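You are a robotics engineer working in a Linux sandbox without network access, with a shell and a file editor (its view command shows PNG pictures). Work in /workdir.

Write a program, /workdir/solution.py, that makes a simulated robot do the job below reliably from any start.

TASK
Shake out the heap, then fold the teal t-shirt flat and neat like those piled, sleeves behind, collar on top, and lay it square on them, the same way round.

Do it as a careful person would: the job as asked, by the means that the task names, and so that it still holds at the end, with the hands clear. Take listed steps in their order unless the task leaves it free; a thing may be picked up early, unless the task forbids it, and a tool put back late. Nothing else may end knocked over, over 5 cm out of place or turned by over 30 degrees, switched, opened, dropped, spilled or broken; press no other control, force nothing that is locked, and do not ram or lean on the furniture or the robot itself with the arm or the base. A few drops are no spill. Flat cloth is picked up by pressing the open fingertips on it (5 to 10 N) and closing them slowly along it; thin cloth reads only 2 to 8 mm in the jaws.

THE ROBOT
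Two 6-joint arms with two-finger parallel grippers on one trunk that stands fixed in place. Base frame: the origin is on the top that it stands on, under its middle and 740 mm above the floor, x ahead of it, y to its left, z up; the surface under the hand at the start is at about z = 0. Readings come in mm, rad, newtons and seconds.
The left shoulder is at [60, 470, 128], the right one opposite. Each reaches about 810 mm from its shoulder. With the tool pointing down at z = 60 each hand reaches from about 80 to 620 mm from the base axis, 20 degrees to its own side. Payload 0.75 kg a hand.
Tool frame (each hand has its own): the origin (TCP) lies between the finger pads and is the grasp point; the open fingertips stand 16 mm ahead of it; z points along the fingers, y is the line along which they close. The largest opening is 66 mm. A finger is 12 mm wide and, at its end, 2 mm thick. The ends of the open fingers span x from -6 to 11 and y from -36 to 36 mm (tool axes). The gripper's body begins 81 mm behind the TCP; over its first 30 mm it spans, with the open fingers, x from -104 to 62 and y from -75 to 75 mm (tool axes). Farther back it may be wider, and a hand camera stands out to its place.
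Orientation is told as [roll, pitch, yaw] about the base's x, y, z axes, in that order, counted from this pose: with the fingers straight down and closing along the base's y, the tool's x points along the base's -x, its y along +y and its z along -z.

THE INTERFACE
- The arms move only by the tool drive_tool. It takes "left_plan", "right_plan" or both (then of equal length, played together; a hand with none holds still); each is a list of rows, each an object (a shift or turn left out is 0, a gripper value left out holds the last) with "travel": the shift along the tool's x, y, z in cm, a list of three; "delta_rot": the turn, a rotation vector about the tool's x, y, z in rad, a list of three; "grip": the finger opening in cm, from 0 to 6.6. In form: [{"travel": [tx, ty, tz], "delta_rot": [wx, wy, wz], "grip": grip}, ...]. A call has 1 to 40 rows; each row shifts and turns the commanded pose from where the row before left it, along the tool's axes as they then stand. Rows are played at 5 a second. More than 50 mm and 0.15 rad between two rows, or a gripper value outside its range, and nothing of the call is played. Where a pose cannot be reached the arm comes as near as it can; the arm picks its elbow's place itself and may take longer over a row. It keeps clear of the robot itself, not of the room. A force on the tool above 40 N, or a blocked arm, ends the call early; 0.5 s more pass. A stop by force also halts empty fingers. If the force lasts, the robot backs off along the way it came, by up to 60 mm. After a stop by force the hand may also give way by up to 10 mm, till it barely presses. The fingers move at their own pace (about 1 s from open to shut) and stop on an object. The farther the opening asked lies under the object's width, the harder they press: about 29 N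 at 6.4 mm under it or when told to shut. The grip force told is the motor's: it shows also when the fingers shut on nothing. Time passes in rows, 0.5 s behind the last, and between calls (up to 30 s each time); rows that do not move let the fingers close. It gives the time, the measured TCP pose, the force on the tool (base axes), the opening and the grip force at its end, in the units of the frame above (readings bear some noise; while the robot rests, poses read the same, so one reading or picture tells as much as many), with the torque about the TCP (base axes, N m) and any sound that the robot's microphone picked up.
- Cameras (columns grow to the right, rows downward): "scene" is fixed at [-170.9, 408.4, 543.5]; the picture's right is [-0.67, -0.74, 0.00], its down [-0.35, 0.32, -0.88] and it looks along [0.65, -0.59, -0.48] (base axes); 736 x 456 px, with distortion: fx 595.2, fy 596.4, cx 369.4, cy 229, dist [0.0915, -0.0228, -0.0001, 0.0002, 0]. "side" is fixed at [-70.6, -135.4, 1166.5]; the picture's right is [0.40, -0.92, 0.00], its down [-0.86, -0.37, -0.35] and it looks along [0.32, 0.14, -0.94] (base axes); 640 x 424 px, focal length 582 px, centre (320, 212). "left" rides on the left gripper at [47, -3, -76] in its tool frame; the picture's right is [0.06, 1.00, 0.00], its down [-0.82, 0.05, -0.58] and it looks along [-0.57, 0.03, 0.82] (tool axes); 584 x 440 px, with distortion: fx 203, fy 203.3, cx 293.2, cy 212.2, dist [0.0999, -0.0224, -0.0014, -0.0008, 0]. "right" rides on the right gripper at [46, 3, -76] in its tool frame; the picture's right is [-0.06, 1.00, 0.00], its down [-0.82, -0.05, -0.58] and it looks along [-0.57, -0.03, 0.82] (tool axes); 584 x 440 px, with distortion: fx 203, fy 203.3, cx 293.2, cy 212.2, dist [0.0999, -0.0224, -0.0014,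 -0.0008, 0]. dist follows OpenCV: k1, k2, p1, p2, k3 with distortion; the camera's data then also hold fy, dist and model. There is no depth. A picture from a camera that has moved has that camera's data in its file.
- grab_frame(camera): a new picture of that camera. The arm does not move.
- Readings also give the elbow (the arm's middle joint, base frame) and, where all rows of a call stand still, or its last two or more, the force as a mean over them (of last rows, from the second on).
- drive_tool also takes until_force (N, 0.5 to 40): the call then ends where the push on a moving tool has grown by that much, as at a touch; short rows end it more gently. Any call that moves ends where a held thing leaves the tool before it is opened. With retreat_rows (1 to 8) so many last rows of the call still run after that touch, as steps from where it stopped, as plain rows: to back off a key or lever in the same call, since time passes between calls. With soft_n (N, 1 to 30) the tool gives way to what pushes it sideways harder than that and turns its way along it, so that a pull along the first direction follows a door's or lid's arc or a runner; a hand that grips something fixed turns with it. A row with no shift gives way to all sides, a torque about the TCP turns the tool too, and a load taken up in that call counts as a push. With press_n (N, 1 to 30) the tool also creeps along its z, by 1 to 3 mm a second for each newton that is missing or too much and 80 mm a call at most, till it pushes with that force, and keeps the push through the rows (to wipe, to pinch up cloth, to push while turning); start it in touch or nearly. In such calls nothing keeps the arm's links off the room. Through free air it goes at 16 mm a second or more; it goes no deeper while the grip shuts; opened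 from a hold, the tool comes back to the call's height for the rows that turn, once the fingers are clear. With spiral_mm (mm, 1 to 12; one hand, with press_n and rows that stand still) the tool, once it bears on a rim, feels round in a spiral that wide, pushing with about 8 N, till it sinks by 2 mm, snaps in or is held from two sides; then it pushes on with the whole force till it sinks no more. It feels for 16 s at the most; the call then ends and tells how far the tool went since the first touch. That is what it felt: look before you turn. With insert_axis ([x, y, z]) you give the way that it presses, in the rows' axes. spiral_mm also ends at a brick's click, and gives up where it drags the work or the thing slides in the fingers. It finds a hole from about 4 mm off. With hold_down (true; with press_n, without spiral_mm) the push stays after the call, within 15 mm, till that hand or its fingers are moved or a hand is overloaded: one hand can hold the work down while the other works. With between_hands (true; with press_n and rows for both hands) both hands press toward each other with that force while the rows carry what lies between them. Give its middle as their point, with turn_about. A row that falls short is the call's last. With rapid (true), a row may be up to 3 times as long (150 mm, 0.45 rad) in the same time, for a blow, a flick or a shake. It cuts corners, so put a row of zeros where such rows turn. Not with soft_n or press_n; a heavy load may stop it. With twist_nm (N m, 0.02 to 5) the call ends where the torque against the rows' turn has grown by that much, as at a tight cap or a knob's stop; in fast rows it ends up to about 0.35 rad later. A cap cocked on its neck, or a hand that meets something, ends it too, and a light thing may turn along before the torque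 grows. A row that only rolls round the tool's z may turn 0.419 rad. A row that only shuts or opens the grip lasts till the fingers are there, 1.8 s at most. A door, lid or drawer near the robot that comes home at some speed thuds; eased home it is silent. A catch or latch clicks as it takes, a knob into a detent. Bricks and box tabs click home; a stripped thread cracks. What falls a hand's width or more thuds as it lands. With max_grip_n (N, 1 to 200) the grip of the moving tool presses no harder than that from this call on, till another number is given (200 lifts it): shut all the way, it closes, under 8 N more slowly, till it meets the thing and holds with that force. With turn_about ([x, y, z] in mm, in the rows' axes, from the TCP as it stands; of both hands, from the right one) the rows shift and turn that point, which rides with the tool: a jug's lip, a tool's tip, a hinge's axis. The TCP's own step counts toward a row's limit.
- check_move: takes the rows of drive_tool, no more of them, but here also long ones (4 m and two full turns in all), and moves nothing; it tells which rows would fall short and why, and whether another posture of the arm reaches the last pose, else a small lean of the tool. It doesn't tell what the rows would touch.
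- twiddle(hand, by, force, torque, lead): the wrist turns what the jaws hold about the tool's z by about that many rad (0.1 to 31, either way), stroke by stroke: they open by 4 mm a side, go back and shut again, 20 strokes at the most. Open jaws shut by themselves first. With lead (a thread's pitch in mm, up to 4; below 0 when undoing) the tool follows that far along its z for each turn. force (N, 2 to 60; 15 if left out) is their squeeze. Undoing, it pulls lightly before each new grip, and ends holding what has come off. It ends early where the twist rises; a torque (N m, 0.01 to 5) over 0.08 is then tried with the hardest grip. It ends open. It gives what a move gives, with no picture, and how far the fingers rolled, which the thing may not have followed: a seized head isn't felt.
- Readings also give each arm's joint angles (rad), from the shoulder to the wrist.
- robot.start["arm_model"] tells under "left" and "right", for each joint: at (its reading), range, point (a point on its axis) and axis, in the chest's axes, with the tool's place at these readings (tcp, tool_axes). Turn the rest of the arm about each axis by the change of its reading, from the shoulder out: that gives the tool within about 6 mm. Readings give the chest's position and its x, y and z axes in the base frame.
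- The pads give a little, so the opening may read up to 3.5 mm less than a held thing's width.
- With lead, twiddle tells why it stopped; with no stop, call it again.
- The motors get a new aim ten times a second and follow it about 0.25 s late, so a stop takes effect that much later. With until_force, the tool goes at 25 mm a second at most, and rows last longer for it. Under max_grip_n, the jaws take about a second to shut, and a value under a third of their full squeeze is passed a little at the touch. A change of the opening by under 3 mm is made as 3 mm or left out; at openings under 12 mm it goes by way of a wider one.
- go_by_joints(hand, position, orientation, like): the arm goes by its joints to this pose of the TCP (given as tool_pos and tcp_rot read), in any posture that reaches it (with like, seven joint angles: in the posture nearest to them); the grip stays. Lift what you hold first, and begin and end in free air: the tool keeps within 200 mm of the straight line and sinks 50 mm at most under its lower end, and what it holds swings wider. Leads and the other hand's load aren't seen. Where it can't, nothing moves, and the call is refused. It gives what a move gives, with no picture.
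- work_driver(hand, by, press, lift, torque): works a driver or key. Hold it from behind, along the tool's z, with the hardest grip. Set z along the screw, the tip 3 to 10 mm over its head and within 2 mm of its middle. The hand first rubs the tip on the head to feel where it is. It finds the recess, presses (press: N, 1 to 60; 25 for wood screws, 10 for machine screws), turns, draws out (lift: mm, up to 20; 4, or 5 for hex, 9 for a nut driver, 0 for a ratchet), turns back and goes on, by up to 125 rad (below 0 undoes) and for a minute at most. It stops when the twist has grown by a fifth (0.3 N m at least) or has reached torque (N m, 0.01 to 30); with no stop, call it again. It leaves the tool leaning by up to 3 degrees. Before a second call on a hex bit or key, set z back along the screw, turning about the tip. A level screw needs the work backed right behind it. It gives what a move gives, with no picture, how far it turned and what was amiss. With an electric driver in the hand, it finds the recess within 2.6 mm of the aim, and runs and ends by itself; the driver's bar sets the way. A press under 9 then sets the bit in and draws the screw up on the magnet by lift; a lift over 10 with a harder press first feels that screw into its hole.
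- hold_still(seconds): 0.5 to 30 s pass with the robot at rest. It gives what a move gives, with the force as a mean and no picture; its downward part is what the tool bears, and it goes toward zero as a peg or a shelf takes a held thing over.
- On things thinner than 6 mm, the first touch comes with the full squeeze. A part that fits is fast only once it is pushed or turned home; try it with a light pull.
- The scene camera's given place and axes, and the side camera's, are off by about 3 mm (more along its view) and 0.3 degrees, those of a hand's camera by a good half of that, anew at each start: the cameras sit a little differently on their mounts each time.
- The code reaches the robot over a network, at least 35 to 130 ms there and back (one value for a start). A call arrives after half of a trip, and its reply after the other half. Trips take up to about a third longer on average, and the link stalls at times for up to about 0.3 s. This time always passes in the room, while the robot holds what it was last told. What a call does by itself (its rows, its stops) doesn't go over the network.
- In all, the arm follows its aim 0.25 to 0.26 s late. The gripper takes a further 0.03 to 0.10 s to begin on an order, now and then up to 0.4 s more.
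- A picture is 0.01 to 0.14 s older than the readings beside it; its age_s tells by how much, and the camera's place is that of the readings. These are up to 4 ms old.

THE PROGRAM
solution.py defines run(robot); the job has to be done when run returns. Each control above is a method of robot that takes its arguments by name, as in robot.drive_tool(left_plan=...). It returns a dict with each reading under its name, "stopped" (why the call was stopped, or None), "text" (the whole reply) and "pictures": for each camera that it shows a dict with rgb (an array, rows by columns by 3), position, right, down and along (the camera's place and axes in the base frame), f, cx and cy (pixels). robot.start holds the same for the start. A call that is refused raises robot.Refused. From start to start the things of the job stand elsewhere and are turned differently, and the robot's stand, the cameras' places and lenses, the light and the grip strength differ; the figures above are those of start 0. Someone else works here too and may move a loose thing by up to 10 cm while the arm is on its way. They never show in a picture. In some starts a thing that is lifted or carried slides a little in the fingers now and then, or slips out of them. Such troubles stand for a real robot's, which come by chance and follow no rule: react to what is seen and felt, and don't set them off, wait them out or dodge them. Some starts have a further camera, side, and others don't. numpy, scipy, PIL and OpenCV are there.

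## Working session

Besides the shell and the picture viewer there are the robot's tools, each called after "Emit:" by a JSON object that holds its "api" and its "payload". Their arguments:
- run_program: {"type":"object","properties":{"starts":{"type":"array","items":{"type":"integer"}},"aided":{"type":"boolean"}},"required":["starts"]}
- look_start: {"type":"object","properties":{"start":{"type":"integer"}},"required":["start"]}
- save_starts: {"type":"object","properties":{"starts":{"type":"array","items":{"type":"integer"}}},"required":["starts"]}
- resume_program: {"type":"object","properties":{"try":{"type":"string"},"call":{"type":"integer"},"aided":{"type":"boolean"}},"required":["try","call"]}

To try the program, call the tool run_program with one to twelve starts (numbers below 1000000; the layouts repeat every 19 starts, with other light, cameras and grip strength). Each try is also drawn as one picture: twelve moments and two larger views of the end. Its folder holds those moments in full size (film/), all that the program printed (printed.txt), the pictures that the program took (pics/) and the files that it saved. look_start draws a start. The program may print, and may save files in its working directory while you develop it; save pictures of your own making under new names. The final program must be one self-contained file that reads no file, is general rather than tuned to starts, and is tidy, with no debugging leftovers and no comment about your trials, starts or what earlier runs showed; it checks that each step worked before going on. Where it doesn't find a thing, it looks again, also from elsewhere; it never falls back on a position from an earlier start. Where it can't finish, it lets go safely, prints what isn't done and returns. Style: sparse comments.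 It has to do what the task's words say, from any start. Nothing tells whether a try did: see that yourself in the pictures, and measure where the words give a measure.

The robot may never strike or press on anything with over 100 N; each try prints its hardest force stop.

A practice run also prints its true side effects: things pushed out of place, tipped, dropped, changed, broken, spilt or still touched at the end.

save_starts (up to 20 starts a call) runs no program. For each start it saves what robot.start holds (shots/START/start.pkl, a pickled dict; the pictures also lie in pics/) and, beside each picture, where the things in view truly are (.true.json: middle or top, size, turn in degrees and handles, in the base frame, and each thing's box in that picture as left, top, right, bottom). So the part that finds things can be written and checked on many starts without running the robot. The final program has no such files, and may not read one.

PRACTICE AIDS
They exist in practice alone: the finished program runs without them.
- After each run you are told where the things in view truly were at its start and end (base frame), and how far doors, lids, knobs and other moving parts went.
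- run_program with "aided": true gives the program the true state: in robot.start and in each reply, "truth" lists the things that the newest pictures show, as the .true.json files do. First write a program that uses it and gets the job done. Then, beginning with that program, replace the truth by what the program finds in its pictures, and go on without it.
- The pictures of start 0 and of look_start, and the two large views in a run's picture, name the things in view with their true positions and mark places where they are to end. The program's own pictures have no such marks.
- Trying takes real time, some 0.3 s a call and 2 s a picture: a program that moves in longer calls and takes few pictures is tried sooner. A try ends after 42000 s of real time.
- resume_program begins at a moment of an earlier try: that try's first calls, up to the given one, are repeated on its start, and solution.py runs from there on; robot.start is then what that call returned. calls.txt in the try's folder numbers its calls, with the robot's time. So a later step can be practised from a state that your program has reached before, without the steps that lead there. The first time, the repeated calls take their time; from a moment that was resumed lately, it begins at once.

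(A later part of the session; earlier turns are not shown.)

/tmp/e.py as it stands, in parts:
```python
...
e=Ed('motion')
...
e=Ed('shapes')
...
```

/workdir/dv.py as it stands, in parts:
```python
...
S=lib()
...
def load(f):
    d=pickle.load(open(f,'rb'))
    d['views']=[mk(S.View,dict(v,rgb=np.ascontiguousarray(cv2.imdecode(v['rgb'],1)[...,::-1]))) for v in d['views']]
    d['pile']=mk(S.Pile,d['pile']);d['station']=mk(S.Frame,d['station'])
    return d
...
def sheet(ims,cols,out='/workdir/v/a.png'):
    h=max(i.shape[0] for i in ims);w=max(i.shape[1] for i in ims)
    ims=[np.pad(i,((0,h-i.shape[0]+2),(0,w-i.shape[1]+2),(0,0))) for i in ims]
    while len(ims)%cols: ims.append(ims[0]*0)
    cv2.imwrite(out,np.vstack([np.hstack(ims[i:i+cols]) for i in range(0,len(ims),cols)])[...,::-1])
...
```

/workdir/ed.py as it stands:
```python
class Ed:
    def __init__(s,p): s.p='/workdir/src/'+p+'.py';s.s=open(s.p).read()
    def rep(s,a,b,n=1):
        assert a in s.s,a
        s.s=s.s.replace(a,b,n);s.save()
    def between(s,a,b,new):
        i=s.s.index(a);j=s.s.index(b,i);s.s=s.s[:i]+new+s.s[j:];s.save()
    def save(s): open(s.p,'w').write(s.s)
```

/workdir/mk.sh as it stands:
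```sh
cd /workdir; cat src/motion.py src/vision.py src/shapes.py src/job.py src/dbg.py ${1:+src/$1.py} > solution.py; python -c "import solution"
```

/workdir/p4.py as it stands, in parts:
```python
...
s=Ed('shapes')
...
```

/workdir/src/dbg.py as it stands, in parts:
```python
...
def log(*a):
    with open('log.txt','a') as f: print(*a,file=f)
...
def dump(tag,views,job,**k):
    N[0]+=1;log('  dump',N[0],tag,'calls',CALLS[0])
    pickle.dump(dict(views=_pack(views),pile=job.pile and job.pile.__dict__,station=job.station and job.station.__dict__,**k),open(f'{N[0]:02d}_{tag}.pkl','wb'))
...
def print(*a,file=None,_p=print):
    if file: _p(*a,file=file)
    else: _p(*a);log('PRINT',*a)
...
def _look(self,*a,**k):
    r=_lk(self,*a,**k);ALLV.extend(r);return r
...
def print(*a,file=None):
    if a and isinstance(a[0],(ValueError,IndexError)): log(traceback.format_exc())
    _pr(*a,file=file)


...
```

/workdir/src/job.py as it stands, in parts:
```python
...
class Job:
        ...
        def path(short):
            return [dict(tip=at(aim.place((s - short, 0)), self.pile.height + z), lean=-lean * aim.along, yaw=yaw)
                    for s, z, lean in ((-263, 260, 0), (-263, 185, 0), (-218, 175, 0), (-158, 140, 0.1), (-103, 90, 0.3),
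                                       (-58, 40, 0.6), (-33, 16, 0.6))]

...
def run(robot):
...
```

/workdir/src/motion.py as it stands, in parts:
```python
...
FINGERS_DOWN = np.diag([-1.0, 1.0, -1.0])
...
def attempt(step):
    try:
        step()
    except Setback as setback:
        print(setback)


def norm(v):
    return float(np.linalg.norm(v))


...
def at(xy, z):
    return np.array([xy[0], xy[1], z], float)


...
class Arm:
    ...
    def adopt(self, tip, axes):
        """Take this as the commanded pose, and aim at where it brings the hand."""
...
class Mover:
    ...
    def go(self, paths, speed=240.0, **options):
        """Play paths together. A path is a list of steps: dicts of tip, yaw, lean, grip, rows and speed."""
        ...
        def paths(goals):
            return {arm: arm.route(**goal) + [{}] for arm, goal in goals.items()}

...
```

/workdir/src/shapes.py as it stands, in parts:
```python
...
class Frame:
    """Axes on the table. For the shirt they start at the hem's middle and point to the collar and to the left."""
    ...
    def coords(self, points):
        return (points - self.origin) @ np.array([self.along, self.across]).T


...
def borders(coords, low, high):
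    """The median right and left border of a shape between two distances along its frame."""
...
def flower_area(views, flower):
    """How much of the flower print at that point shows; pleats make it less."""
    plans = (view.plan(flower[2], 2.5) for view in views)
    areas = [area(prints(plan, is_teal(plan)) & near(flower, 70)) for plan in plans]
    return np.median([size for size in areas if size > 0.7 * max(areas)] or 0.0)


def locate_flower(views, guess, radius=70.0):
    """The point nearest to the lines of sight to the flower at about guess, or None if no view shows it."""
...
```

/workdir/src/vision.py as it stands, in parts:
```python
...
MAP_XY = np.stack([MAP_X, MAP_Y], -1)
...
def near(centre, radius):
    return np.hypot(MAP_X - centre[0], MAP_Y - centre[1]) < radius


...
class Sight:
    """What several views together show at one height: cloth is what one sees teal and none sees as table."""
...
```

```bash
cd /workdir; python - <<'E'
from ed import Ed
m=Ed('motion')
m.rep('''                try:
                    self.go(paths({arm: dict(tip=arm.home)}))
                except Setback:
                    arm.adopt(arm.home, FINGERS_DOWN)
''','''                attempt(lambda: self.go(paths({arm: dict(tip=arm.home)})))
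                if norm(arm.tip - arm.home) > 25 or arm.bent_backward():
                    arm.adopt(arm.home, FINGERS_DOWN)
''')
m.rep('''    def azimuth(self, place):''','''    def bent_backward(self):
        return self.angles[5] < 0

    def azimuth(self, place):''')
E
./mk.sh; grep -nE "^(>|PRINT|  SETBACK|  dump|< (faults|packet|strip))" runs/044_start133/log.txt | cut -c1-170 | sed -n 1,110p
```

```text
2:> survey call 0 []
12:> find_pile call 27 [18 views]
13:> view_closely call 27 [[545.3 238.2]]
21:  dump 1 close calls 34
24:  dump 2 survey calls 34
25:> observe call 34 []
31:  dump 3 look calls 39
32:> spread call 39 [None]
34:> pinch call 39 [{left:G([294.5 139.4],160,sp 0.1), right:G([218.2 -73.2],160,sp 0.1)}]
53:> observe call 57 []
56:  dump 4 look calls 61
57:> hem_corners call 61 [Frame([351.2 -68.2],164.7)]
60:> make_room call 61 [{left:G([375.7  77.6],-150,sp 0.0), right:G([ 291.8 -207.5],120,sp 0.0)}]
64:> lay_flat call 61 [{left:G([375.7  77.6],-150,sp 0.0), right:G([ 291.8 -207.5],120,sp 0.0)}]
67:> pinch call 61 [{left:G([375.7  77.6],-150,sp 0.0), right:G([ 291.8 -207.5],120,sp 0.0)}]
82:> observe call 75 []
85:  dump 5 look calls 79
87:> hem_corners call 79 [Frame([69.5 14.6],-14.9)]
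90:> covers call 79 [Frame([68.5 13.3],-15.2), [288, 172]]
92:> covers call 79 [Frame([68.5 13.3],-15.2), [320, 174], [360, 155]]
94:> fold_sides call 79 [Frame([68.5 13.3],-15.2)]
95:> fold_side call 79 [Frame([68.5 13.3],-15.2), 1]
96:> fold_sleeve call 79 [Frame([68.5 13.3],-15.2), 1]
97:> carry_over call 79 [Frame([68.5 13.3],-15.2), 1, [312.  199.2], [315.    9.2]]
98:> pinch call 79 [{left:G([421.7 123.9],-104,sp 0.3)}]
108:> crease_excess call 86 [Frame([68.5 13.3],-15.2), 1]
110:  dump 6 hold calls 89
113:> crease_excess call 90 [Frame([68.5 13.3],-15.2), 1]
115:  dump 7 hold calls 93
120:> observe call 95 [[280.8 -44.3], 5.00]
123:  dump 8 look calls 99
124:> fold_hem call 99 [Frame([69.6 17.4],-15.2), 1]
125:> carry_over call 99 [Frame([69.6 17.4],-15.2), 1, [ 35.6 108.2], [14.  58.2]]
126:> pinch call 99 [{left:G([132.3 112.5],-129,sp 0.1)}]
138:> observe call 107 [[281.9 -40.3], 5.00]
141:  dump 9 look calls 111
142:> tuck call 111 [Frame([70.4 20.2],-15.7), 1]
144:> tuck call 111 [Frame([70.4 20.2],-15.7), 1]
147:> fold_side call 111 [Frame([70.3 19.9],-15.6), -1]
148:> fold_sleeve call 111 [Frame([70.3 19.9],-15.6), -1]
149:> carry_over call 111 [Frame([70.3 19.9],-15.6), -1, [312.  226.3], [315.  -17.8]]
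150:> pinch call 111 [{right:G([ 310.2 -281.7],74,sp -0.3)}]
161:> crease_excess call 119 [Frame([70.3 19.9],-15.6), -1]
163:  dump 10 hold calls 122
168:> observe call 124 [[282.2 -39.1], 5.00]
171:  dump 11 look calls 128
172:> fold_hem call 128 [Frame([70.2 19.6],-17.6), -1]
173:> carry_over call 128 [Frame([70.2 19.6],-17.6), -1, [ 38.7 116. ], [28. 80.]]
174:> pinch call 128 [{right:G([  72.  -102.6],89,sp -0.0)}]
186:> observe call 136 [[279.9 -47. ], 5.00]
189:  dump 12 look calls 140
190:> tuck call 140 [Frame([68.4 13.8],-16.4), -1]
192:> tuck call 140 [Frame([68.4 13.8],-16.4), -1]
196:> both_can_stack call 140 [Frame([250.6 -39.9],-16.4)]
198:> fold_half call 140 [Frame([68.4 13.8],-16.4), 215.48]
199:> strip_frame call 140 [Frame([68.4 13.8],-16.4)]
200:< strip_frame Frame([70.8 12.3],-15.8)
215:> pinch call 140 [{left:G([91.5 67.7],-16,sp 0.0), right:G([ 58.1 -62.8],16,sp 0.0)}]
228:> stack call 153 [Frame([255.9 -39.8],-15.8), False]
229:> packet_frame call 153 [Frame([255.9 -39.8],-15.8)]
230:> observe call 153 [[361.8 -69.8], 12.00]
233:  dump 13 look calls 157
234:< packet_frame Frame([263.2 -42.2],-16.5)
235:> find_pile call 157 [3 views, [548.8 239.1]]
236:> view_closely call 157 [[548.8 239.1]]
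242:  dump 14 close calls 163
244:> pinch call 163 [{left:G([285.2 -48.7],-16,sp -0.8)}]
257:> smooth call 175 [[-20, -65, -80]]
276:> review call 190 []
277:> faults call 190 []
278:> view_closely call 190 [[509.2 254. ]]
283:  dump 15 close calls 196
286:< faults [True, [its front is pleated]]
287:  dump 16 final calls 199
288:PRINT The shirt on the pile is not neat: its front is pleated
289:> take_off call 199 []
290:> pinch call 199 [{left:G([445. 327.],-21,sp 0.0)}]
299:  SETBACK take_off a hand has no cloth
300:PRINT a hand has no cloth
301:> recover call 206 []
303:> observe call 207 []
305:  SETBACK observe the shirt is not seen on the table
306:> review call 211 []
307:> faults call 211 []
308:> view_closely call 211 [[509.2 254. ]]
314:  dump 17 close calls 217
317:< faults [False, [it is not on the pile]]
318:  dump 18 final calls 220
332:> observe call 238 []
335:  SETBACK observe the shirt is not seen on the table
336:> review call 242 []
337:> faults call 242 []
338:> view_closely call 242 [[509.2 254. ]]
344:  dump 19 close calls 248
347:< faults [False, [it is not on the pile]]
348:  dump 20 final calls 251
362:> observe call 269 []
365:  SETBACK observe the shirt is not seen on the table
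366:> review call 273 []
367:> faults call 273 []
368:> view_closely call 273 [[509.2 254. ]]
374:  dump 21 close calls 279
377:< faults [False, [it is not on the pile]]
378:  dump 22 final calls 282
392:> observe call 300 []
395:  SETBACK observe the shirt is not seen on the table
396:> review call 304 []
397:> faults call 304 []
398:> view_closely call 304 [[509.2 254. ]]
404:  dump 23 close calls 310
```

```bash
cd /workdir; cat fv.py; cat dv.py
```

```text
"""fold sequence in the shirt's frame.  fv.py zoom cols run..."""
from dv import *
import re
from multiprocessing import Pool
z=float(sys.argv[1]);cols=int(sys.argv[2])
def nums(t): return [float(x) for x in re.findall(r'-?\d+\.?\d*',t)]
def one(a):
    f,fr,acts=a;d=load(f);m=mosaic([v for v in d['views'] if v.focal[0]<260],d['height'])
    sv=np.stack(np.meshgrid(np.arange(475,-45,-2/z),np.arange(245,-245,-2/z),indexing='ij'),-1)
    im=cv2.remap(m,S.cells(fr.place(sv)).astype(np.float32),None,cv2.INTER_CUBIC)
    px=lambda c:(int((245-c[1])*z/2),int((475-c[0])*z/2))
    for v in (95,-95): cv2.line(im,px((0,v)),px((434,v)),(255,255,0),1)
    for s in (0,434): cv2.line(im,px((s,95)),px((s,-95)),(255,255,0),1)
    for p,q in acts: cv2.arrowedLine(im,px(fr.coords(p)),px(fr.coords(q)),(255,0,0),1,tipLength=.06)
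    cv2.putText(im,f[5:-9],(4,14),0,.45,(255,255,255),1);return im
jobs=[]
for r in sys.argv[3:]:
    last=None;fr=None
    for l in open(f'runs/{r}/log.txt'):
        if l.startswith('  dump') and ' look ' in l:
            last=[f'runs/{r}/{int(l.split()[1]):02d}_look.pkl',fr,[]]
            if fr: jobs.append(last)
        if l.startswith('> fold_sides'):
            n=nums(l.split('Frame')[1]);fr=S.Frame(n[:2],np.radians(n[2]));last[1]=fr
            if not jobs or jobs[-1] is not last: jobs.append(last)
        if l.startswith(('> fold_over','> carry_over')): n=np.array(nums(l.split('Frame')[1]));f=S.Frame(n[:2],np.radians(n[2]));last[2].append((f.place(n[4:6]*(1,n[3])),f.place(n[6:8]*(1,n[3]))))
        if l.startswith(('> spread','> lay_flat','> review','> turn_over')): fr=None
def two(i): return one(jobs[i])
sheet(Pool(2).map(two,range(len(jobs))),cols)
"""dump viewer helpers"""
import pickle,glob,sys,os,importlib.util
import numpy as np,cv2
def lib():
    src=''.join(open(f'/workdir/src/{n}.py').read() for n in ('motion','vision','shapes','job'))
    import types
    m=types.ModuleType('S');exec(compile(src,'S','exec'),m.__dict__);return m
S=lib()
def mk(cls,d):
    if not d: return None
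    o=object.__new__(cls);o.__dict__.update(d);return o
def load(f):
    d=pickle.load(open(f,'rb'))
    d['views']=[mk(S.View,dict(v,rgb=np.ascontiguousarray(cv2.imdecode(v['rgb'],1)[...,::-1]))) for v in d['views']]
    d['pile']=mk(S.Pile,d['pile']);d['station']=mk(S.Frame,d['station'])
    return d
def mosaic(views,h,slant=1.3):
    acc=np.zeros(S.MAP_X.shape+(3,));w=np.zeros(S.MAP_X.shape)
    for v in views:
        p=v.plan(h,slant).astype(float)
        k=(p.max(-1)>0)*(0.02+(S.is_teal(p)|v.is_wood(p))*1.0)*(v.focal[0]/v.position[2])**2
        acc+=p*k[...,None];w+=k
    return (acc/np.maximum(w,1e-9)[...,None]).astype(np.uint8)
class Canvas:
    def __init__(s,img,box=(-150,650,-480,480),z=1.0):
        s.z=z;(u0,v0),(u1,v1)=S.cells([(box[1],box[3]),(box[0],box[2])]).astype(int)
        u0,v0=max(u0,0),max(v0,0);s.o=np.array([u0,v0])
        s.im=cv2.resize(np.ascontiguousarray(img[v0:v1,u0:u1]),None,fx=z,fy=z,interpolation=cv2.INTER_CUBIC);s.sl=(slice(v0,v1),slice(u0,u1))
    def px(s,p): return np.round((S.cells(np.asarray(p)[...,:2])-s.o+.5)*s.z-.5).astype(np.int32)
    def line(s,p,c,closed=True): cv2.polylines(s.im,[s.px(p)],closed,c,1)
    def dot(s,p,c,r=3): cv2.circle(s.im,tuple(int(a) for a in s.px(p)),r,c,-1)
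    def mask(s,m,c):
        m=cv2.resize(m[s.sl].astype(np.uint8),s.im.shape[1::-1],interpolation=cv2.INTER_NEAREST)
        cv2.drawContours(s.im,cv2.findContours(m,cv2.RETR_LIST,cv2.CHAIN_APPROX_NONE)[0],-1,c,1)
    def text(s,t,row=0): cv2.putText(s.im,t,(4,14+14*row),0,.45,(255,255,0),1)
def sheet(ims,cols,out='/workdir/v/a.png'):
    h=max(i.shape[0] for i in ims);w=max(i.shape[1] for i in ims)
    ims=[np.pad(i,((0,h-i.shape[0]+2),(0,w-i.shape[1]+2),(0,0))) for i in ims]
    while len(ims)%cols: ims.append(ims[0]*0)
    cv2.imwrite(out,np.vstack([np.hstack(ims[i:i+cols]) for i in range(0,len(ims),cols)])[...,::-1])
def draw(f,z=1.0,box=(-150,650,-480,480),fit=False):
    d=load(f);h=d['height'];c=Canvas(mosaic(d['views'],h),box,z)
    if 'close' not in f:
        s=S.Sight(d['views'],h,d['pile']);c.mask(s.cloth,(255,0,255))
        if fit and len(s.points):
            m=s.points.mean(0);c=Canvas(mosaic(d['views'],h),(m[0]-fit,m[0]+fit,m[1]-fit,m[1]+fit),z);c.mask(s.cloth,(255,0,255))
    st=os.path.dirname(f)+'/state.pkl'
    if os.path.exists(st) and not fit: c.mask(pickle.load(open(st,'rb'))['table'],(0,0,255))
    if d['pile']: c.line(d['pile'].corners()[[0,2,6,4]],(255,0,0))
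    if d['station'] and 'survey' in f: c.line(d['station'].place(S.SHIRT_OUTLINE),(255,255,255))
    c.text(f.split('runs/')[-1][:-4]);return c.im
if __name__=='__main__':
    cols=int(sys.argv[1]);z=float(sys.argv[2]);fit=int(sys.argv[3])
    fs=[f for a in sys.argv[4:] for f in sorted(glob.glob('/workdir/runs/'+a+'*.pkl')) if 'state' not in f]
    sheet([draw(f,z,fit=fit) for f in fs],cols)
```

```bash
cd /workdir; python fv.py 0.85 7 044_start133 044_start109; cp v/a.png v/b.png; python fi.py 1.0 6 '044_start133' '044_start109' '044_start153' '044_start138' '044_start155' '044_start140' | cut -c1-110; sed -n 289,303p runs/044_start133/log.txt | cut -c1-250
```

```text
044 133 c69 f-29 l10 r36 median f-30 l2 r6 fl -16 7 z45 a0.40 [[200.0, -172.0], [133.0, 156.0], [120.0, -202.0
044 133 c69 f-29 l9 r35 median f-30 l3 r6 fl -17 7 z45 a0.41 [[202.0, -170.0], [133.0, 156.0], [119.0, -205.0]
044 109 c-10 f15 l1 r-12 median f13 l-3 r-16 fl -6 12 z75 a0.82 [[176.0, -93.0], [57.0, 122.0], [80.0, -133.0]
044 153 c24 f2 l5 r13 median f-1 l-6 r5 fl 21 -7 z69 a0.92 [[256.0, -127.0], [188.0, 201.0], [259.0, -124.0]]
044 155 c8 f-7 l-5 r10 median f-10 l-7 r2 fl 9 -6 z72 a0.92 [[253.0, -62.0], [80.0, 214.0], [235.0, -99.0]]
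044 140 c3 f23 l5 r13 median f9 l3 r3 fl 8 9 z66 a0.87 [[248.0, -43.0], [0.0, 187.0], [165.0, -137.0]]
044 133 c69 f-29 l10 r36 median f-30 l2 r7 fl -16 7 z46 a0.40 [[200.0, -171.0], [133.0, 156.0], [118.0, -205.0
044 133 c69 f-29 l10 r35 median f-30 l2 r6 fl -16 7 z45 a0.40 [[201.0, -173.0], [134.0, 156.0], [116.0, -202.0
044 153 c22 f1 l5 r17 median f-3 l-5 r12 fl 20 -21 z66 a0.96 [[255.0, -133.0], [193.0, 195.0], [264.0, -131.0]
044 153 c24 f3 l5 r21 median f-9 l-9 r14 fl 27 -24 z63 a0.90 [[253.0, -135.0], [195.0, 195.0], [257.0, -132.0]
044 138 c7 f6 l1 r10 median f1 l-14 r4 fl 19 -13 z71 a0.98 [[19.0, -190.0], [132.0, 28.0], [-53.0, -146.0]]
044 155 c1 f-0 l3 r14 median f-5 l-4 r10 fl -4 -6 z66 a0.82 [[251.0, -69.0], [81.0, 214.0], [233.0, -98.0]]
044 140 c5 f-1 l-4 r-5 median f-6 l-7 r-7 fl 16 -2 z69 a0.83 [[247.0, -55.0], [24.0, 194.0], [176.0, -134.0]]
> take_off call 199 []
> pinch call 199 [{left:G([445. 327.],-21,sp 0.0)}]
< plan_grasps [{left:{yaw:1.20, lean:[0. 0.], grip:45.00}}, 9.35]
  reg 15(5,1.8)
  go 200 t313 real 4534  | l [445. 327. 179.] e [ 0. -0. -3.] F [ 2. -0.  5.] o 44.9 | r [ 290. -410.  300.] e [-2. -2. -3.] F [-0.  0.  0.] o 65.9
  reg 55(1,0.7)
  go 203 t316 real 4540  | l [445. 327.  84.] e [-2. -0. -3.] F [ 2. -1.  4.] o 44.9
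  go 204 t317 real 4565  | l [445. 327.  43.] e [ 2. -2.  3.] F [-0. -0. 19.] o 43.8
  go 205 t320 real 4680  | l [445. 327.  43.] e [ 4. -3.  0.] F [ 2. -0. 10.] o 1.0
  go 206 t322 real 4763  | l [445. 327. 380.] e [  7.  -2. -17.] F [ 0. -0. -5.] o 0.0
  SETBACK take_off a hand has no cloth
PRINT a hand has no cloth
> recover call 206 []
  go 207 t324 real 4799  | l [445. 327. 380.] e [  7.  -3. -14.] F [11. -5.  9.] o 40.0 | r [ 290. -410.  300.] e [-2. -2. -3.] F [-1.  0. -0.] o 65.9
> observe call 207 []
```

View /workdir/v/a.png

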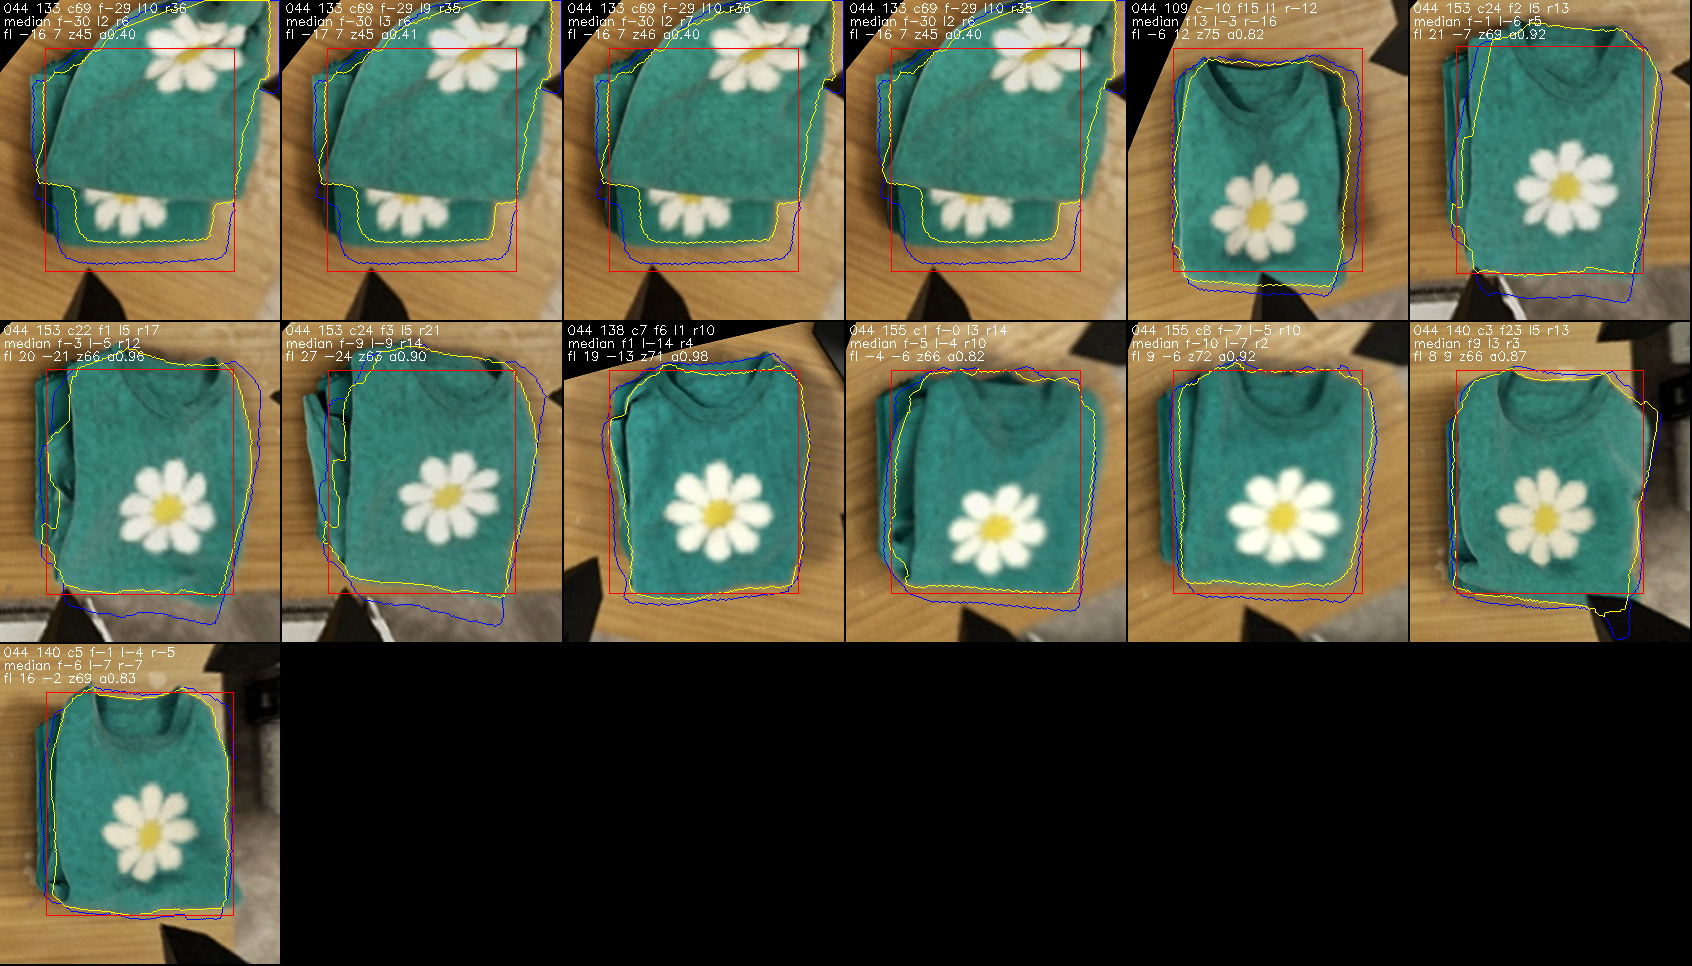

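View /workdir/v/b.png

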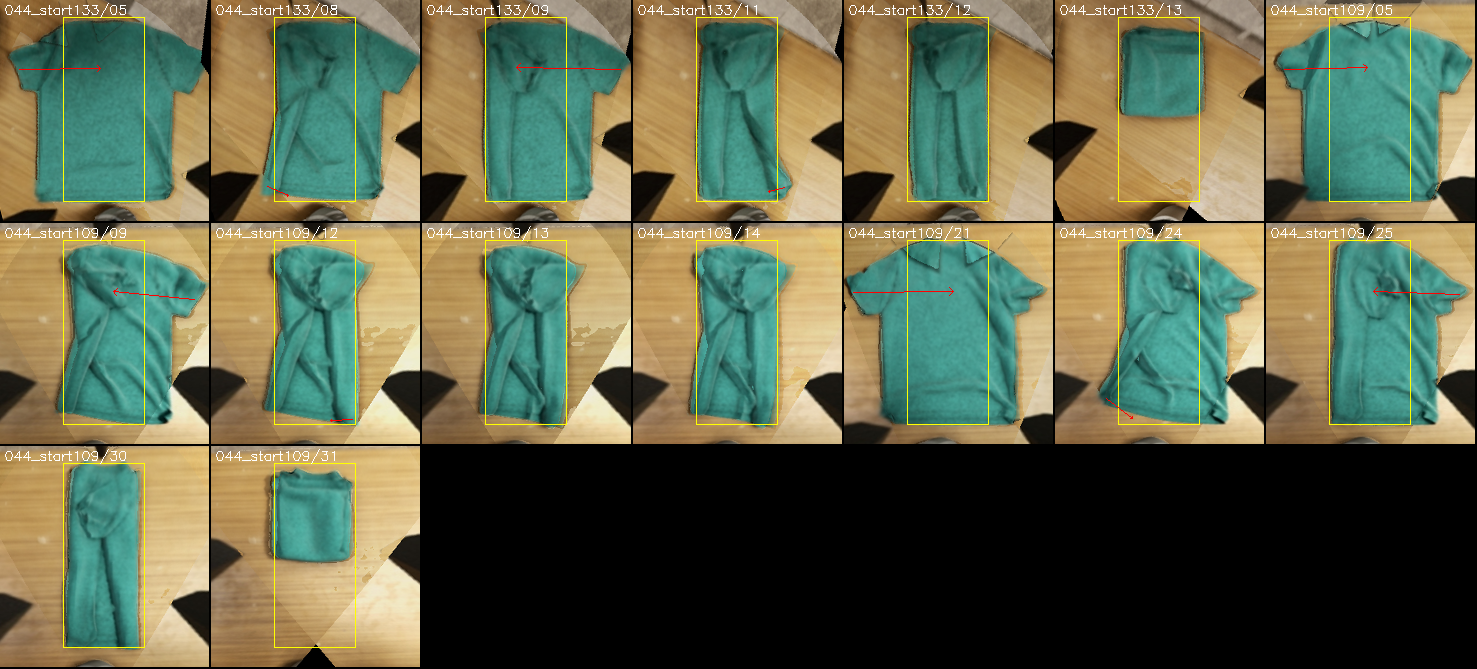

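```bash
cd /workdir; cat > sv.py <<'E'
"""show the views of a dump. sv.py cols scale file..."""
from dv import *
ims=[]
for a in sys.argv[3:]:
    for f in sorted(glob.glob('runs/'+a+'*.pkl')):
        for v in load(f)['views']:
            im=cv2.resize(v.rgb,None,fx=float(sys.argv[2]),fy=float(sys.argv[2]));cv2.putText(im,f[5:-4],(3,12),0,.45,(255,255,0),1);ims.append(im)
sheet(ims,int(sys.argv[1]))
E
python sv.py 3 0.9 044_start133/16 044_start133/18
```

```text
(no output)
```

View /workdir/v/a.png

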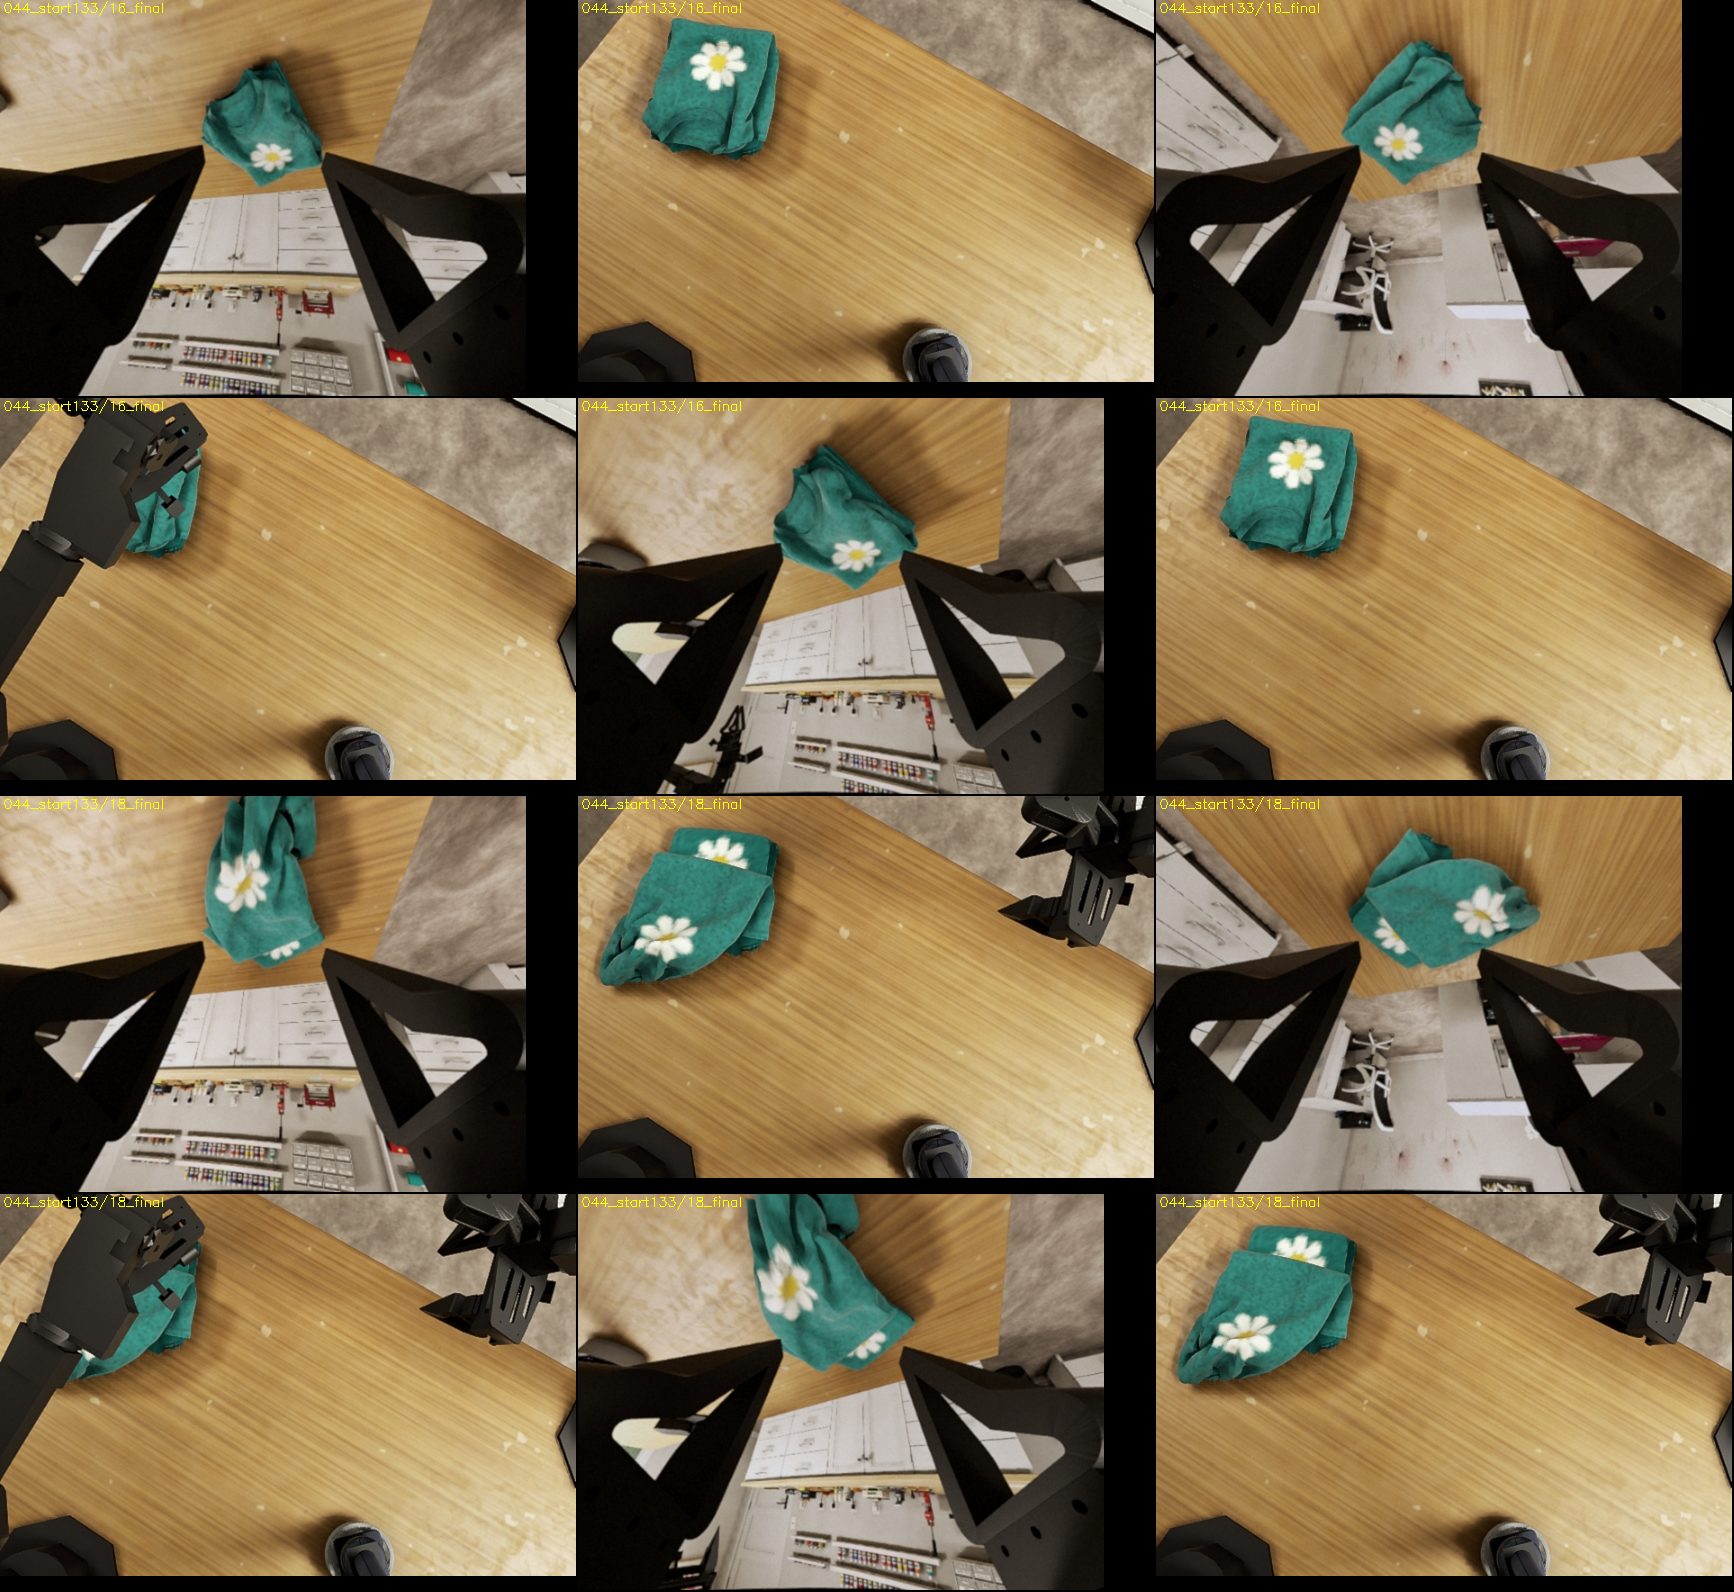

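```bash
cd /workdir; awk '/^> stack/{p=1} /^> review/{p=0} p' runs/044_start153/log.txt | grep -vE "reg |dump|TEXT|plan_grasps|view_closely" | cut -c1-210 | tail -52; grep "^pile" runs/044_start153/log.txt | cut -c1-200; ls runs/044_start153 runs/044_start153/film | head -100 | tr '\n' ' '
```

```text
  go 167 t273 real 3099  | l [265. -55. 135.] e [-1.  3. -7.] F [-2.  3.  1.] o 48.0 | r [ 208. -156.  135.] e [-1.  1.  5.] F [1. 0. 6.] o 48.0
  go 170 t276 real 3126  | l [264. -55.  40.] e [ 1.  3. -1.] F [-2.  1.  3.] o 48.0 | r [ 208. -156.   47.] e [ 0. -0.  5.] F [-0.  1.  1.] o 48.0
  go 171 t277 real 3177  | l [265. -55.  -3.] e [ 4. -6. 14.] F [ 3. -1. 15.] o 47.5 | r [ 208. -156.    6.] e [ 1.  3. 11.] F [ 2. -4. 15.] o 47.9
  go 172 t280 real 3324  | l [265. -55.  -3.] e [ 7. -7. 14.] F [ 3. -0. 16.] o 6.8 | r [ 208. -156.    6.] e [ 1.  3. 11.] F [-1. -1. 10.] o 6.8
  go 178 t292 real 3823  | l [481. 267. 291.] e [  5.  -4. -15.] F [14. -4.  5.] o 5.8 | r [393. 191. 291.] e [-0. -4. -0.] F [ -8. -18.  -5.] o 6.1
  go 178 t292 real 3823  | l [481. 267. 291.] e [  5.  -4. -15.] F [14. -4.  5.] o 5.8 | r [393. 191. 291.] e [-0. -4. -0.] F [ -8. -18.  -5.] o 6.1
  go 178 t292 real 3823  | l [481. 267. 291.] e [  5.  -4. -15.] F [14. -4.  5.] o 5.8 | r [393. 191. 291.] e [-0. -4. -0.] F [ -8. -18.  -5.] o 6.1
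  go 178 t292 real 3823  | l [481. 267. 291.] e [  5.  -4. -15.] F [14. -4.  5.] o 5.8 | r [393. 191. 291.] e [-0. -4. -0.] F [ -8. -18.  -5.] o 6.1
  go 178 t292 real 3823  | l [481. 267. 291.] e [  5.  -4. -15.] F [14. -4.  5.] o 5.8 | r [393. 191. 291.] e [-0. -4. -0.] F [ -8. -18.  -5.] o 6.1
  go 178 t292 real 3823  | l [481. 267. 291.] e [  5.  -4. -15.] F [14. -4.  5.] o 5.8 | r [393. 191. 291.] e [-0. -4. -0.] F [ -8. -18.  -5.] o 6.1
  go 181 t297 real 4024  | l [625. 104.  54.] e [-0. -0.  1.] F [-9.  6.  8.] o 5.7 | r [537.  27.  54.] e [-8.  6. 11.] F [2. 4. 6.] o 6.3
  go 182 t304 real 4347  | l [641.  85. 164.] e [  1.  -0. -33.] F [-1. -0. -7.] o 27.8 | r [554.   8. 164.] e [ -0.  -4. -20.] F [18. 12. -0.] o 28.2
> stack call 351 [Frame([218.4 -91.3],-32.0), True]
> packet_frame call 351 [Frame([218.4 -91.3],-32.0)]
> observe call 351 [[ 311.7 -149.6], 12.00]
  go 352 t597 real 8252  | l [222.  72. 360.] e [-1. -3. -5.] F [  6. -13.  10.] o 66.0 | r [ 188. -307.  360.] e [ 2.  2. -3.] F [ 1. -0. -7.] o 66.0
< observe Sight(38564,white 0)
< packet_frame Frame([218.3 -97.2],-31.4)
> find_pile call 354 [2 views, [552.1 101.3]]
  go 355 t601 real 8259  | l [465. 325. 290.] e [-2.  7. -3.] F [-12.   0.  -8.] o 66.0
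  go 357 t604 real 8262  | l [330. 135. 290.] e [ 1. -3. -6.] F [-5. 12. -9.] o 66.0
< find_pile 2 views
> both_can_stack call 358 [Frame([218.3 -97.2],-31.4)]
< both_can_stack True
> pinch call 358 [{left:G([257.1 -52.9],-31,sp -0.3), right:G([ 196.6 -151.9],-31,sp -0.3)}]
  go 359 t609 real 8269  | l [257. -53. 135.] e [-0.  3. -9.] F [-7. 14. -2.] o 48.0 | r [ 197. -152.  135.] e [-2. -1.  2.] F [1. 0. 5.] o 48.0
  go 362 t611 real 8277  | l [257. -53.  40.] e [3. 0. 0.] F [ 2. -3.  4.] o 48.0 | r [ 197. -152.   40.] e [-2. -1.  4.] F [-0.  1.  5.] o 48.0
  go 363 t612 real 8313  | l [257. -53.  -3.] e [ 3. -4. 14.] F [ 2. -2. 15.] o 47.7 | r [ 197. -152.    4.] e [3. 4. 9.] F [-3.  0. 15.] o 47.9
  go 364 t615 real 8418  | l [257. -53.  -3.] e [ 3. -5. 14.] F [ 0.  1. 14.] o 5.8 | r [ 197. -152.    4.] e [3. 5. 8.] F [-1.  1. 14.] o 5.8
  go 365 t622 real 8620  | l [476. 266. 291.] e [  4.  -4. -12.] F [ 2. -2. -5.] o 5.4 | r [392. 187. 291.] e [-1.  1. -9.] F [0. 3. 4.] o 5.5
  go 368 t627 real 8797  | l [626. 107.  54.] e [-6. -1.  1.] F [ 2. -1.  7.] o 5.2 | r [541.  28.  54.] e [-10.  11.   8.] F [ 6.  8. 11.] o 5.7
  go 369 t630 real 8893  | l [643.  89. 164.] e [ -2.  -2. -33.] F [ 0.  1. -7.] o 28.3 | r [558.  10. 164.] e [  3.  -2. -29.] F [23. 17.  3.] o 27.8
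> stack call 576 [Frame([197.1 -95.1],-34.7), True]
> packet_frame call 576 [Frame([197.1 -95.1],-34.7)]
> observe call 576 [[ 287.5 -157.7], 12.00]
  go 577 t980 real 12290  | l [206.  66. 360.] e [ 1. -6. -6.] F [  6. -14.  11.] o 65.5 | r [ 172. -316.  360.] e [-2.  3.  1.] F [ 0.  0. -6.] o 65.7
< observe Sight(38956,white 0)
< packet_frame Frame([209.3 -81.8],-38.7)
> find_pile call 579 [2 views, [552.  101.2]]
  go 580 t984 real 12296  | l [465. 325. 290.] e [-2.  6. -6.] F [-12.   1.  -8.] o 65.5
  go 582 t986 real 12299  | l [329. 135. 290.] e [-0. -2. -8.] F [-6. 11. -8.] o 65.5
< find_pile 2 views
> both_can_stack call 583 [Frame([209.3 -81.8],-38.7)]
< both_can_stack True
> pinch call 583 [{left:G([253.4 -42.8],-39,sp -0.1), right:G([ 180.8 -133.3],-39,sp -0.1)}]
  go 584 t992 real 12306  | l [253. -43. 135.] e [-0.  3. -9.] F [-5.  8.  0.] o 47.5 | r [ 181. -133.  135.] e [ 0. -4. -1.] F [1. 0. 5.] o 47.7
  go 587 t994 real 12312  | l [253. -43.  40.] e [ 0.  2. -0.] F [ 1. -3.  4.] o 47.5 | r [ 181. -133.   40.] e [-0. -3.  4.] F [0. 1. 5.] o 47.7
  go 588 t995 real 12332  | l [253. -43.  -2.] e [ 2. -7. 14.] F [ 1.  3. 16.] o 47.2 | r [ 181. -133.    4.] e [2. 3. 9.] F [-2. -2. 14.] o 47.9
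  go 589 t1002 real 12472  | l [253. -43.  -2.] e [ 6. -8. 14.] F [ 2.  0. 15.] o 6.0 | r [ 181. -133.    4.] e [2. 4. 9.] F [-2. -3. 10.] o 7.0
  go 590 t1009 real 12586  | l [476. 266. 291.] e [  6.  -6. -12.] F [19. -5.  7.] o 5.2 | r [391. 187. 291.] e [-1.  2. -6.] F [ 0. -0.  4.] o 6.1
  go 593 t1014 real 12681  | l [625. 107.  54.] e [-1. -1. -1.] F [-18.  12.   6.] o 5.0 | r [540.  28.  54.] e [-9. 11.  5.] F [-14. -10.   5.] o 6.8
  go 594 t1016 real 12729  | l [642.  89. 164.] e [  0.  -4. -30.] F [ 8. -4. -3.] o 28.1 | r [557.  10. 164.] e [  0.   1. -28.] F [22. 17.  3.] o 27.8
pile Pile([523.6 131. ],-48.0,227x187x35,fl [552.9 100.9]) station Frame([ 62.8 -14. ],-29.3) (array([-0.8,  0.1, -0.4,  2.3,  2.2, -0. ]), array([ 8.4, -0.6, -1.8])) (array([-0.1,  0.1, -0.8, -0.4, -
runs/044_start153: 01_close.pkl 02_survey.pkl 03_look.pkl 04_look.pkl 05_look.pkl 06_hold.pkl 07_hold.pkl 08_hold.pkl 09_look.pkl 10_look.pkl 11_hold.pkl 12_hold.pkl 13_hold.pkl 14_look.pkl 15_look.pkl 16_look.pkl 17_close.pkl 18_close.pkl 19_final.pkl 20_look.pkl 21_look.pkl 22_look.pkl 23_look.pkl 24_hold.pkl 25_hold.pkl 26_hold.pkl 27_look.pkl 28_look.pkl 29_hold.pkl 30_hold.pkl 31_look.pkl 32_look.pkl 33_look.pkl 34_close.pkl 35_close.pkl 36_final.pkl 37_look.pkl 38_look.pkl 39_look.pkl 40_look.pkl 41_look.pkl 42_look.pkl 43_hold.pkl 44_look.pkl 45_look.pkl 46_hold.pkl 47_hold.pkl 48_hold.pkl 49_hold.pkl 50_look.pkl 51_look.pkl 52_look.pkl 53_close.pkl 54_close.pkl 55_final.pkl calls.txt film film.png log.txt pics printed.txt solution.py state.pkl  runs/044_start153/film: 00_0s.png 01_55s.png 02_82s.png 03_119s.png 04_174s.png 05_251s.png 06_315s.png 07_439s.png 08_611s.png 09_798s.png 10_888s.png 11_1033s.png 
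```

```bash
cd /workdir; python fv.py 0.85 8 044_start153
```

```text
(no output)
```

View /workdir/v/a.png

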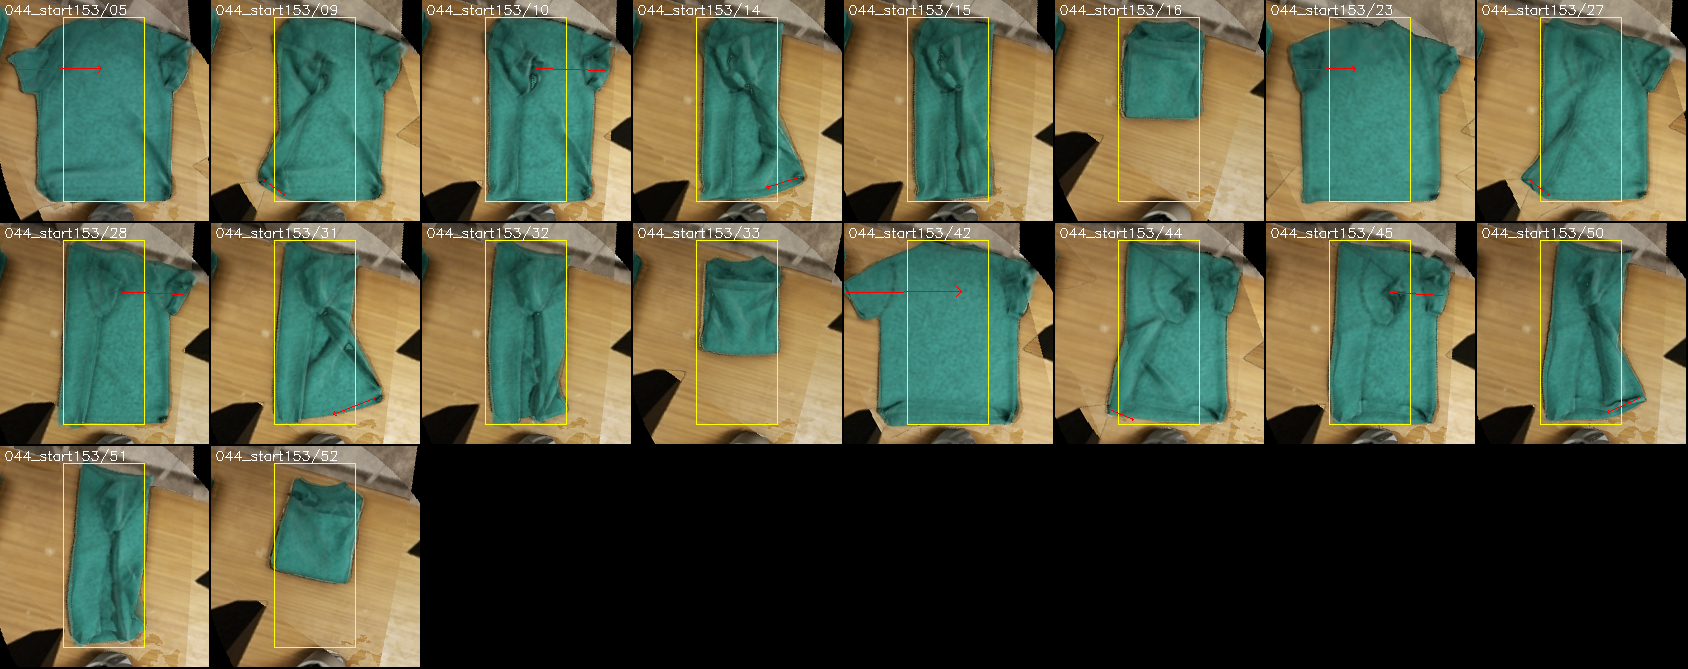

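```bash
cd /workdir; cat > tb.py <<'E'
"""table of all stackings. tb.py run..."""
from dv import *
import re
from multiprocessing import Pool
def nums(t): return [float(x) for x in re.findall(r'-?\d+\.?\d*',t)]
def one(a):
    f,both,pk,pf,errs,cant=a
    d=load(f);p=d['pile'];fr=S.Frame(p.origin,p.angle+np.pi);vs=d['views']
    lo,hi=(S.Sight(vs,p.height+h).cloth for h in (2,24));m=lo&hi&S.near(p.origin,260)
    c=fr.coords(S.MAP_XY[m]);ext=[c[:,0].max()-p.length/2,-c[:,0].min()-p.length/2,c[:,1].max()-p.width/2,-c[:,1].min()-p.width/2]
    r,l=S.borders(c,-80,80);f0,c0=S.borders(c[:,::-1],-66,66)
    fl=S.locate_flower(vs,S.at(p.flower,62.))
    q=load(pf);s=S.Sight(q['views'],q['height'],q['pile']);size=np.ptp(pk.coords(s.points),axis=0)
    n=int(f.split('start')[1].split('/')[0])
    return (n%19,f'L{n%19:<2} {f[5:8]}_{n:<4}/{f[-12:-10]} {"both" if both else "one "} pk {size[0]:.0f}x{size[1]:.0f} pile {p.length:.0f}x{p.width:.0f} '+'c%3.0f f%3.0f l%3.0f r%3.0f'%tuple(ext)+' | med f%3.0f l%3.0f r%3.0f'%(-f0-p.length/2,l-p.width/2,-r-p.width/2)+
      (' none' if fl is None else ' | fl %3.0f %3.0f z%.0f a%.2f'%(*(fr.coords(fl[:2])-fr.coords(p.flower)),fl[2],S.flower_area(vs,fl)/max(getattr(p,'flower_area',6150),1)))+' | e '+' '.join('(%.0f %.0f %.0f)'%(e[:2]@fr.along,e[:2]@fr.across,e[2]) for e in errs)+(' CANT' if cant else '')+(' NS' if len(vs)<4 else ''))
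jobs=[]
for r in [f for a in sys.argv[1:] for f in sorted(glob.glob('runs/'+a))]:
    if not os.path.exists(r+'/log.txt'): continue
    pk=None
    for l in open(r+'/log.txt'):
        if l.startswith('  dump') and ' look ' in l: last=int(l.split()[1])
        if l.startswith('< packet_frame'): n=nums(l.split('Frame')[1]);pk=S.Frame(n[:2],np.radians(n[2]));pf=f'{r}/{last:02d}_look.pkl';gos=[];cant=False;both=False;live=True
        if pk is None: continue
        if l.startswith('> pinch') and live: both='left' in l and 'right' in l
        if "can't take" in l: cant=True
        if l.startswith(('> smooth','> review')): live=False
        if l.startswith('  go') and live and ' o ' in l and float(l.split(' o ')[-1])<20: gos=[np.array(nums(x.split(' e ')[1])[:3]) for x in l.split('|')[1:]]
        if l.startswith('  dump') and ' final ' in l:
            jobs.append((f'{r}/{int(l.split()[1]):02d}_final.pkl',both,pk,pf,gos,cant));pk=None
for _,t in sorted(Pool(2).map(one,jobs),key=lambda x:('both' in x[1],x)): print(t)
E
time python tb.py '04[0-4]_*' '039_*'
```

```text
Traceback (most recent call last):
  File "/workdir/tb.py", line 31, in <module>
    for _,t in sorted(Pool(2).map(one,jobs),key=lambda x:('both' in x[1],x)): print(t)
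                      ~~~~~~~~~~~^^^^^^^^^^
_pickle.PicklingError: Can't pickle <class 'S.Frame'>: import of module 'S' failed

real	0m0.597s
user	0m0.744s
sys	0m0.052s
```

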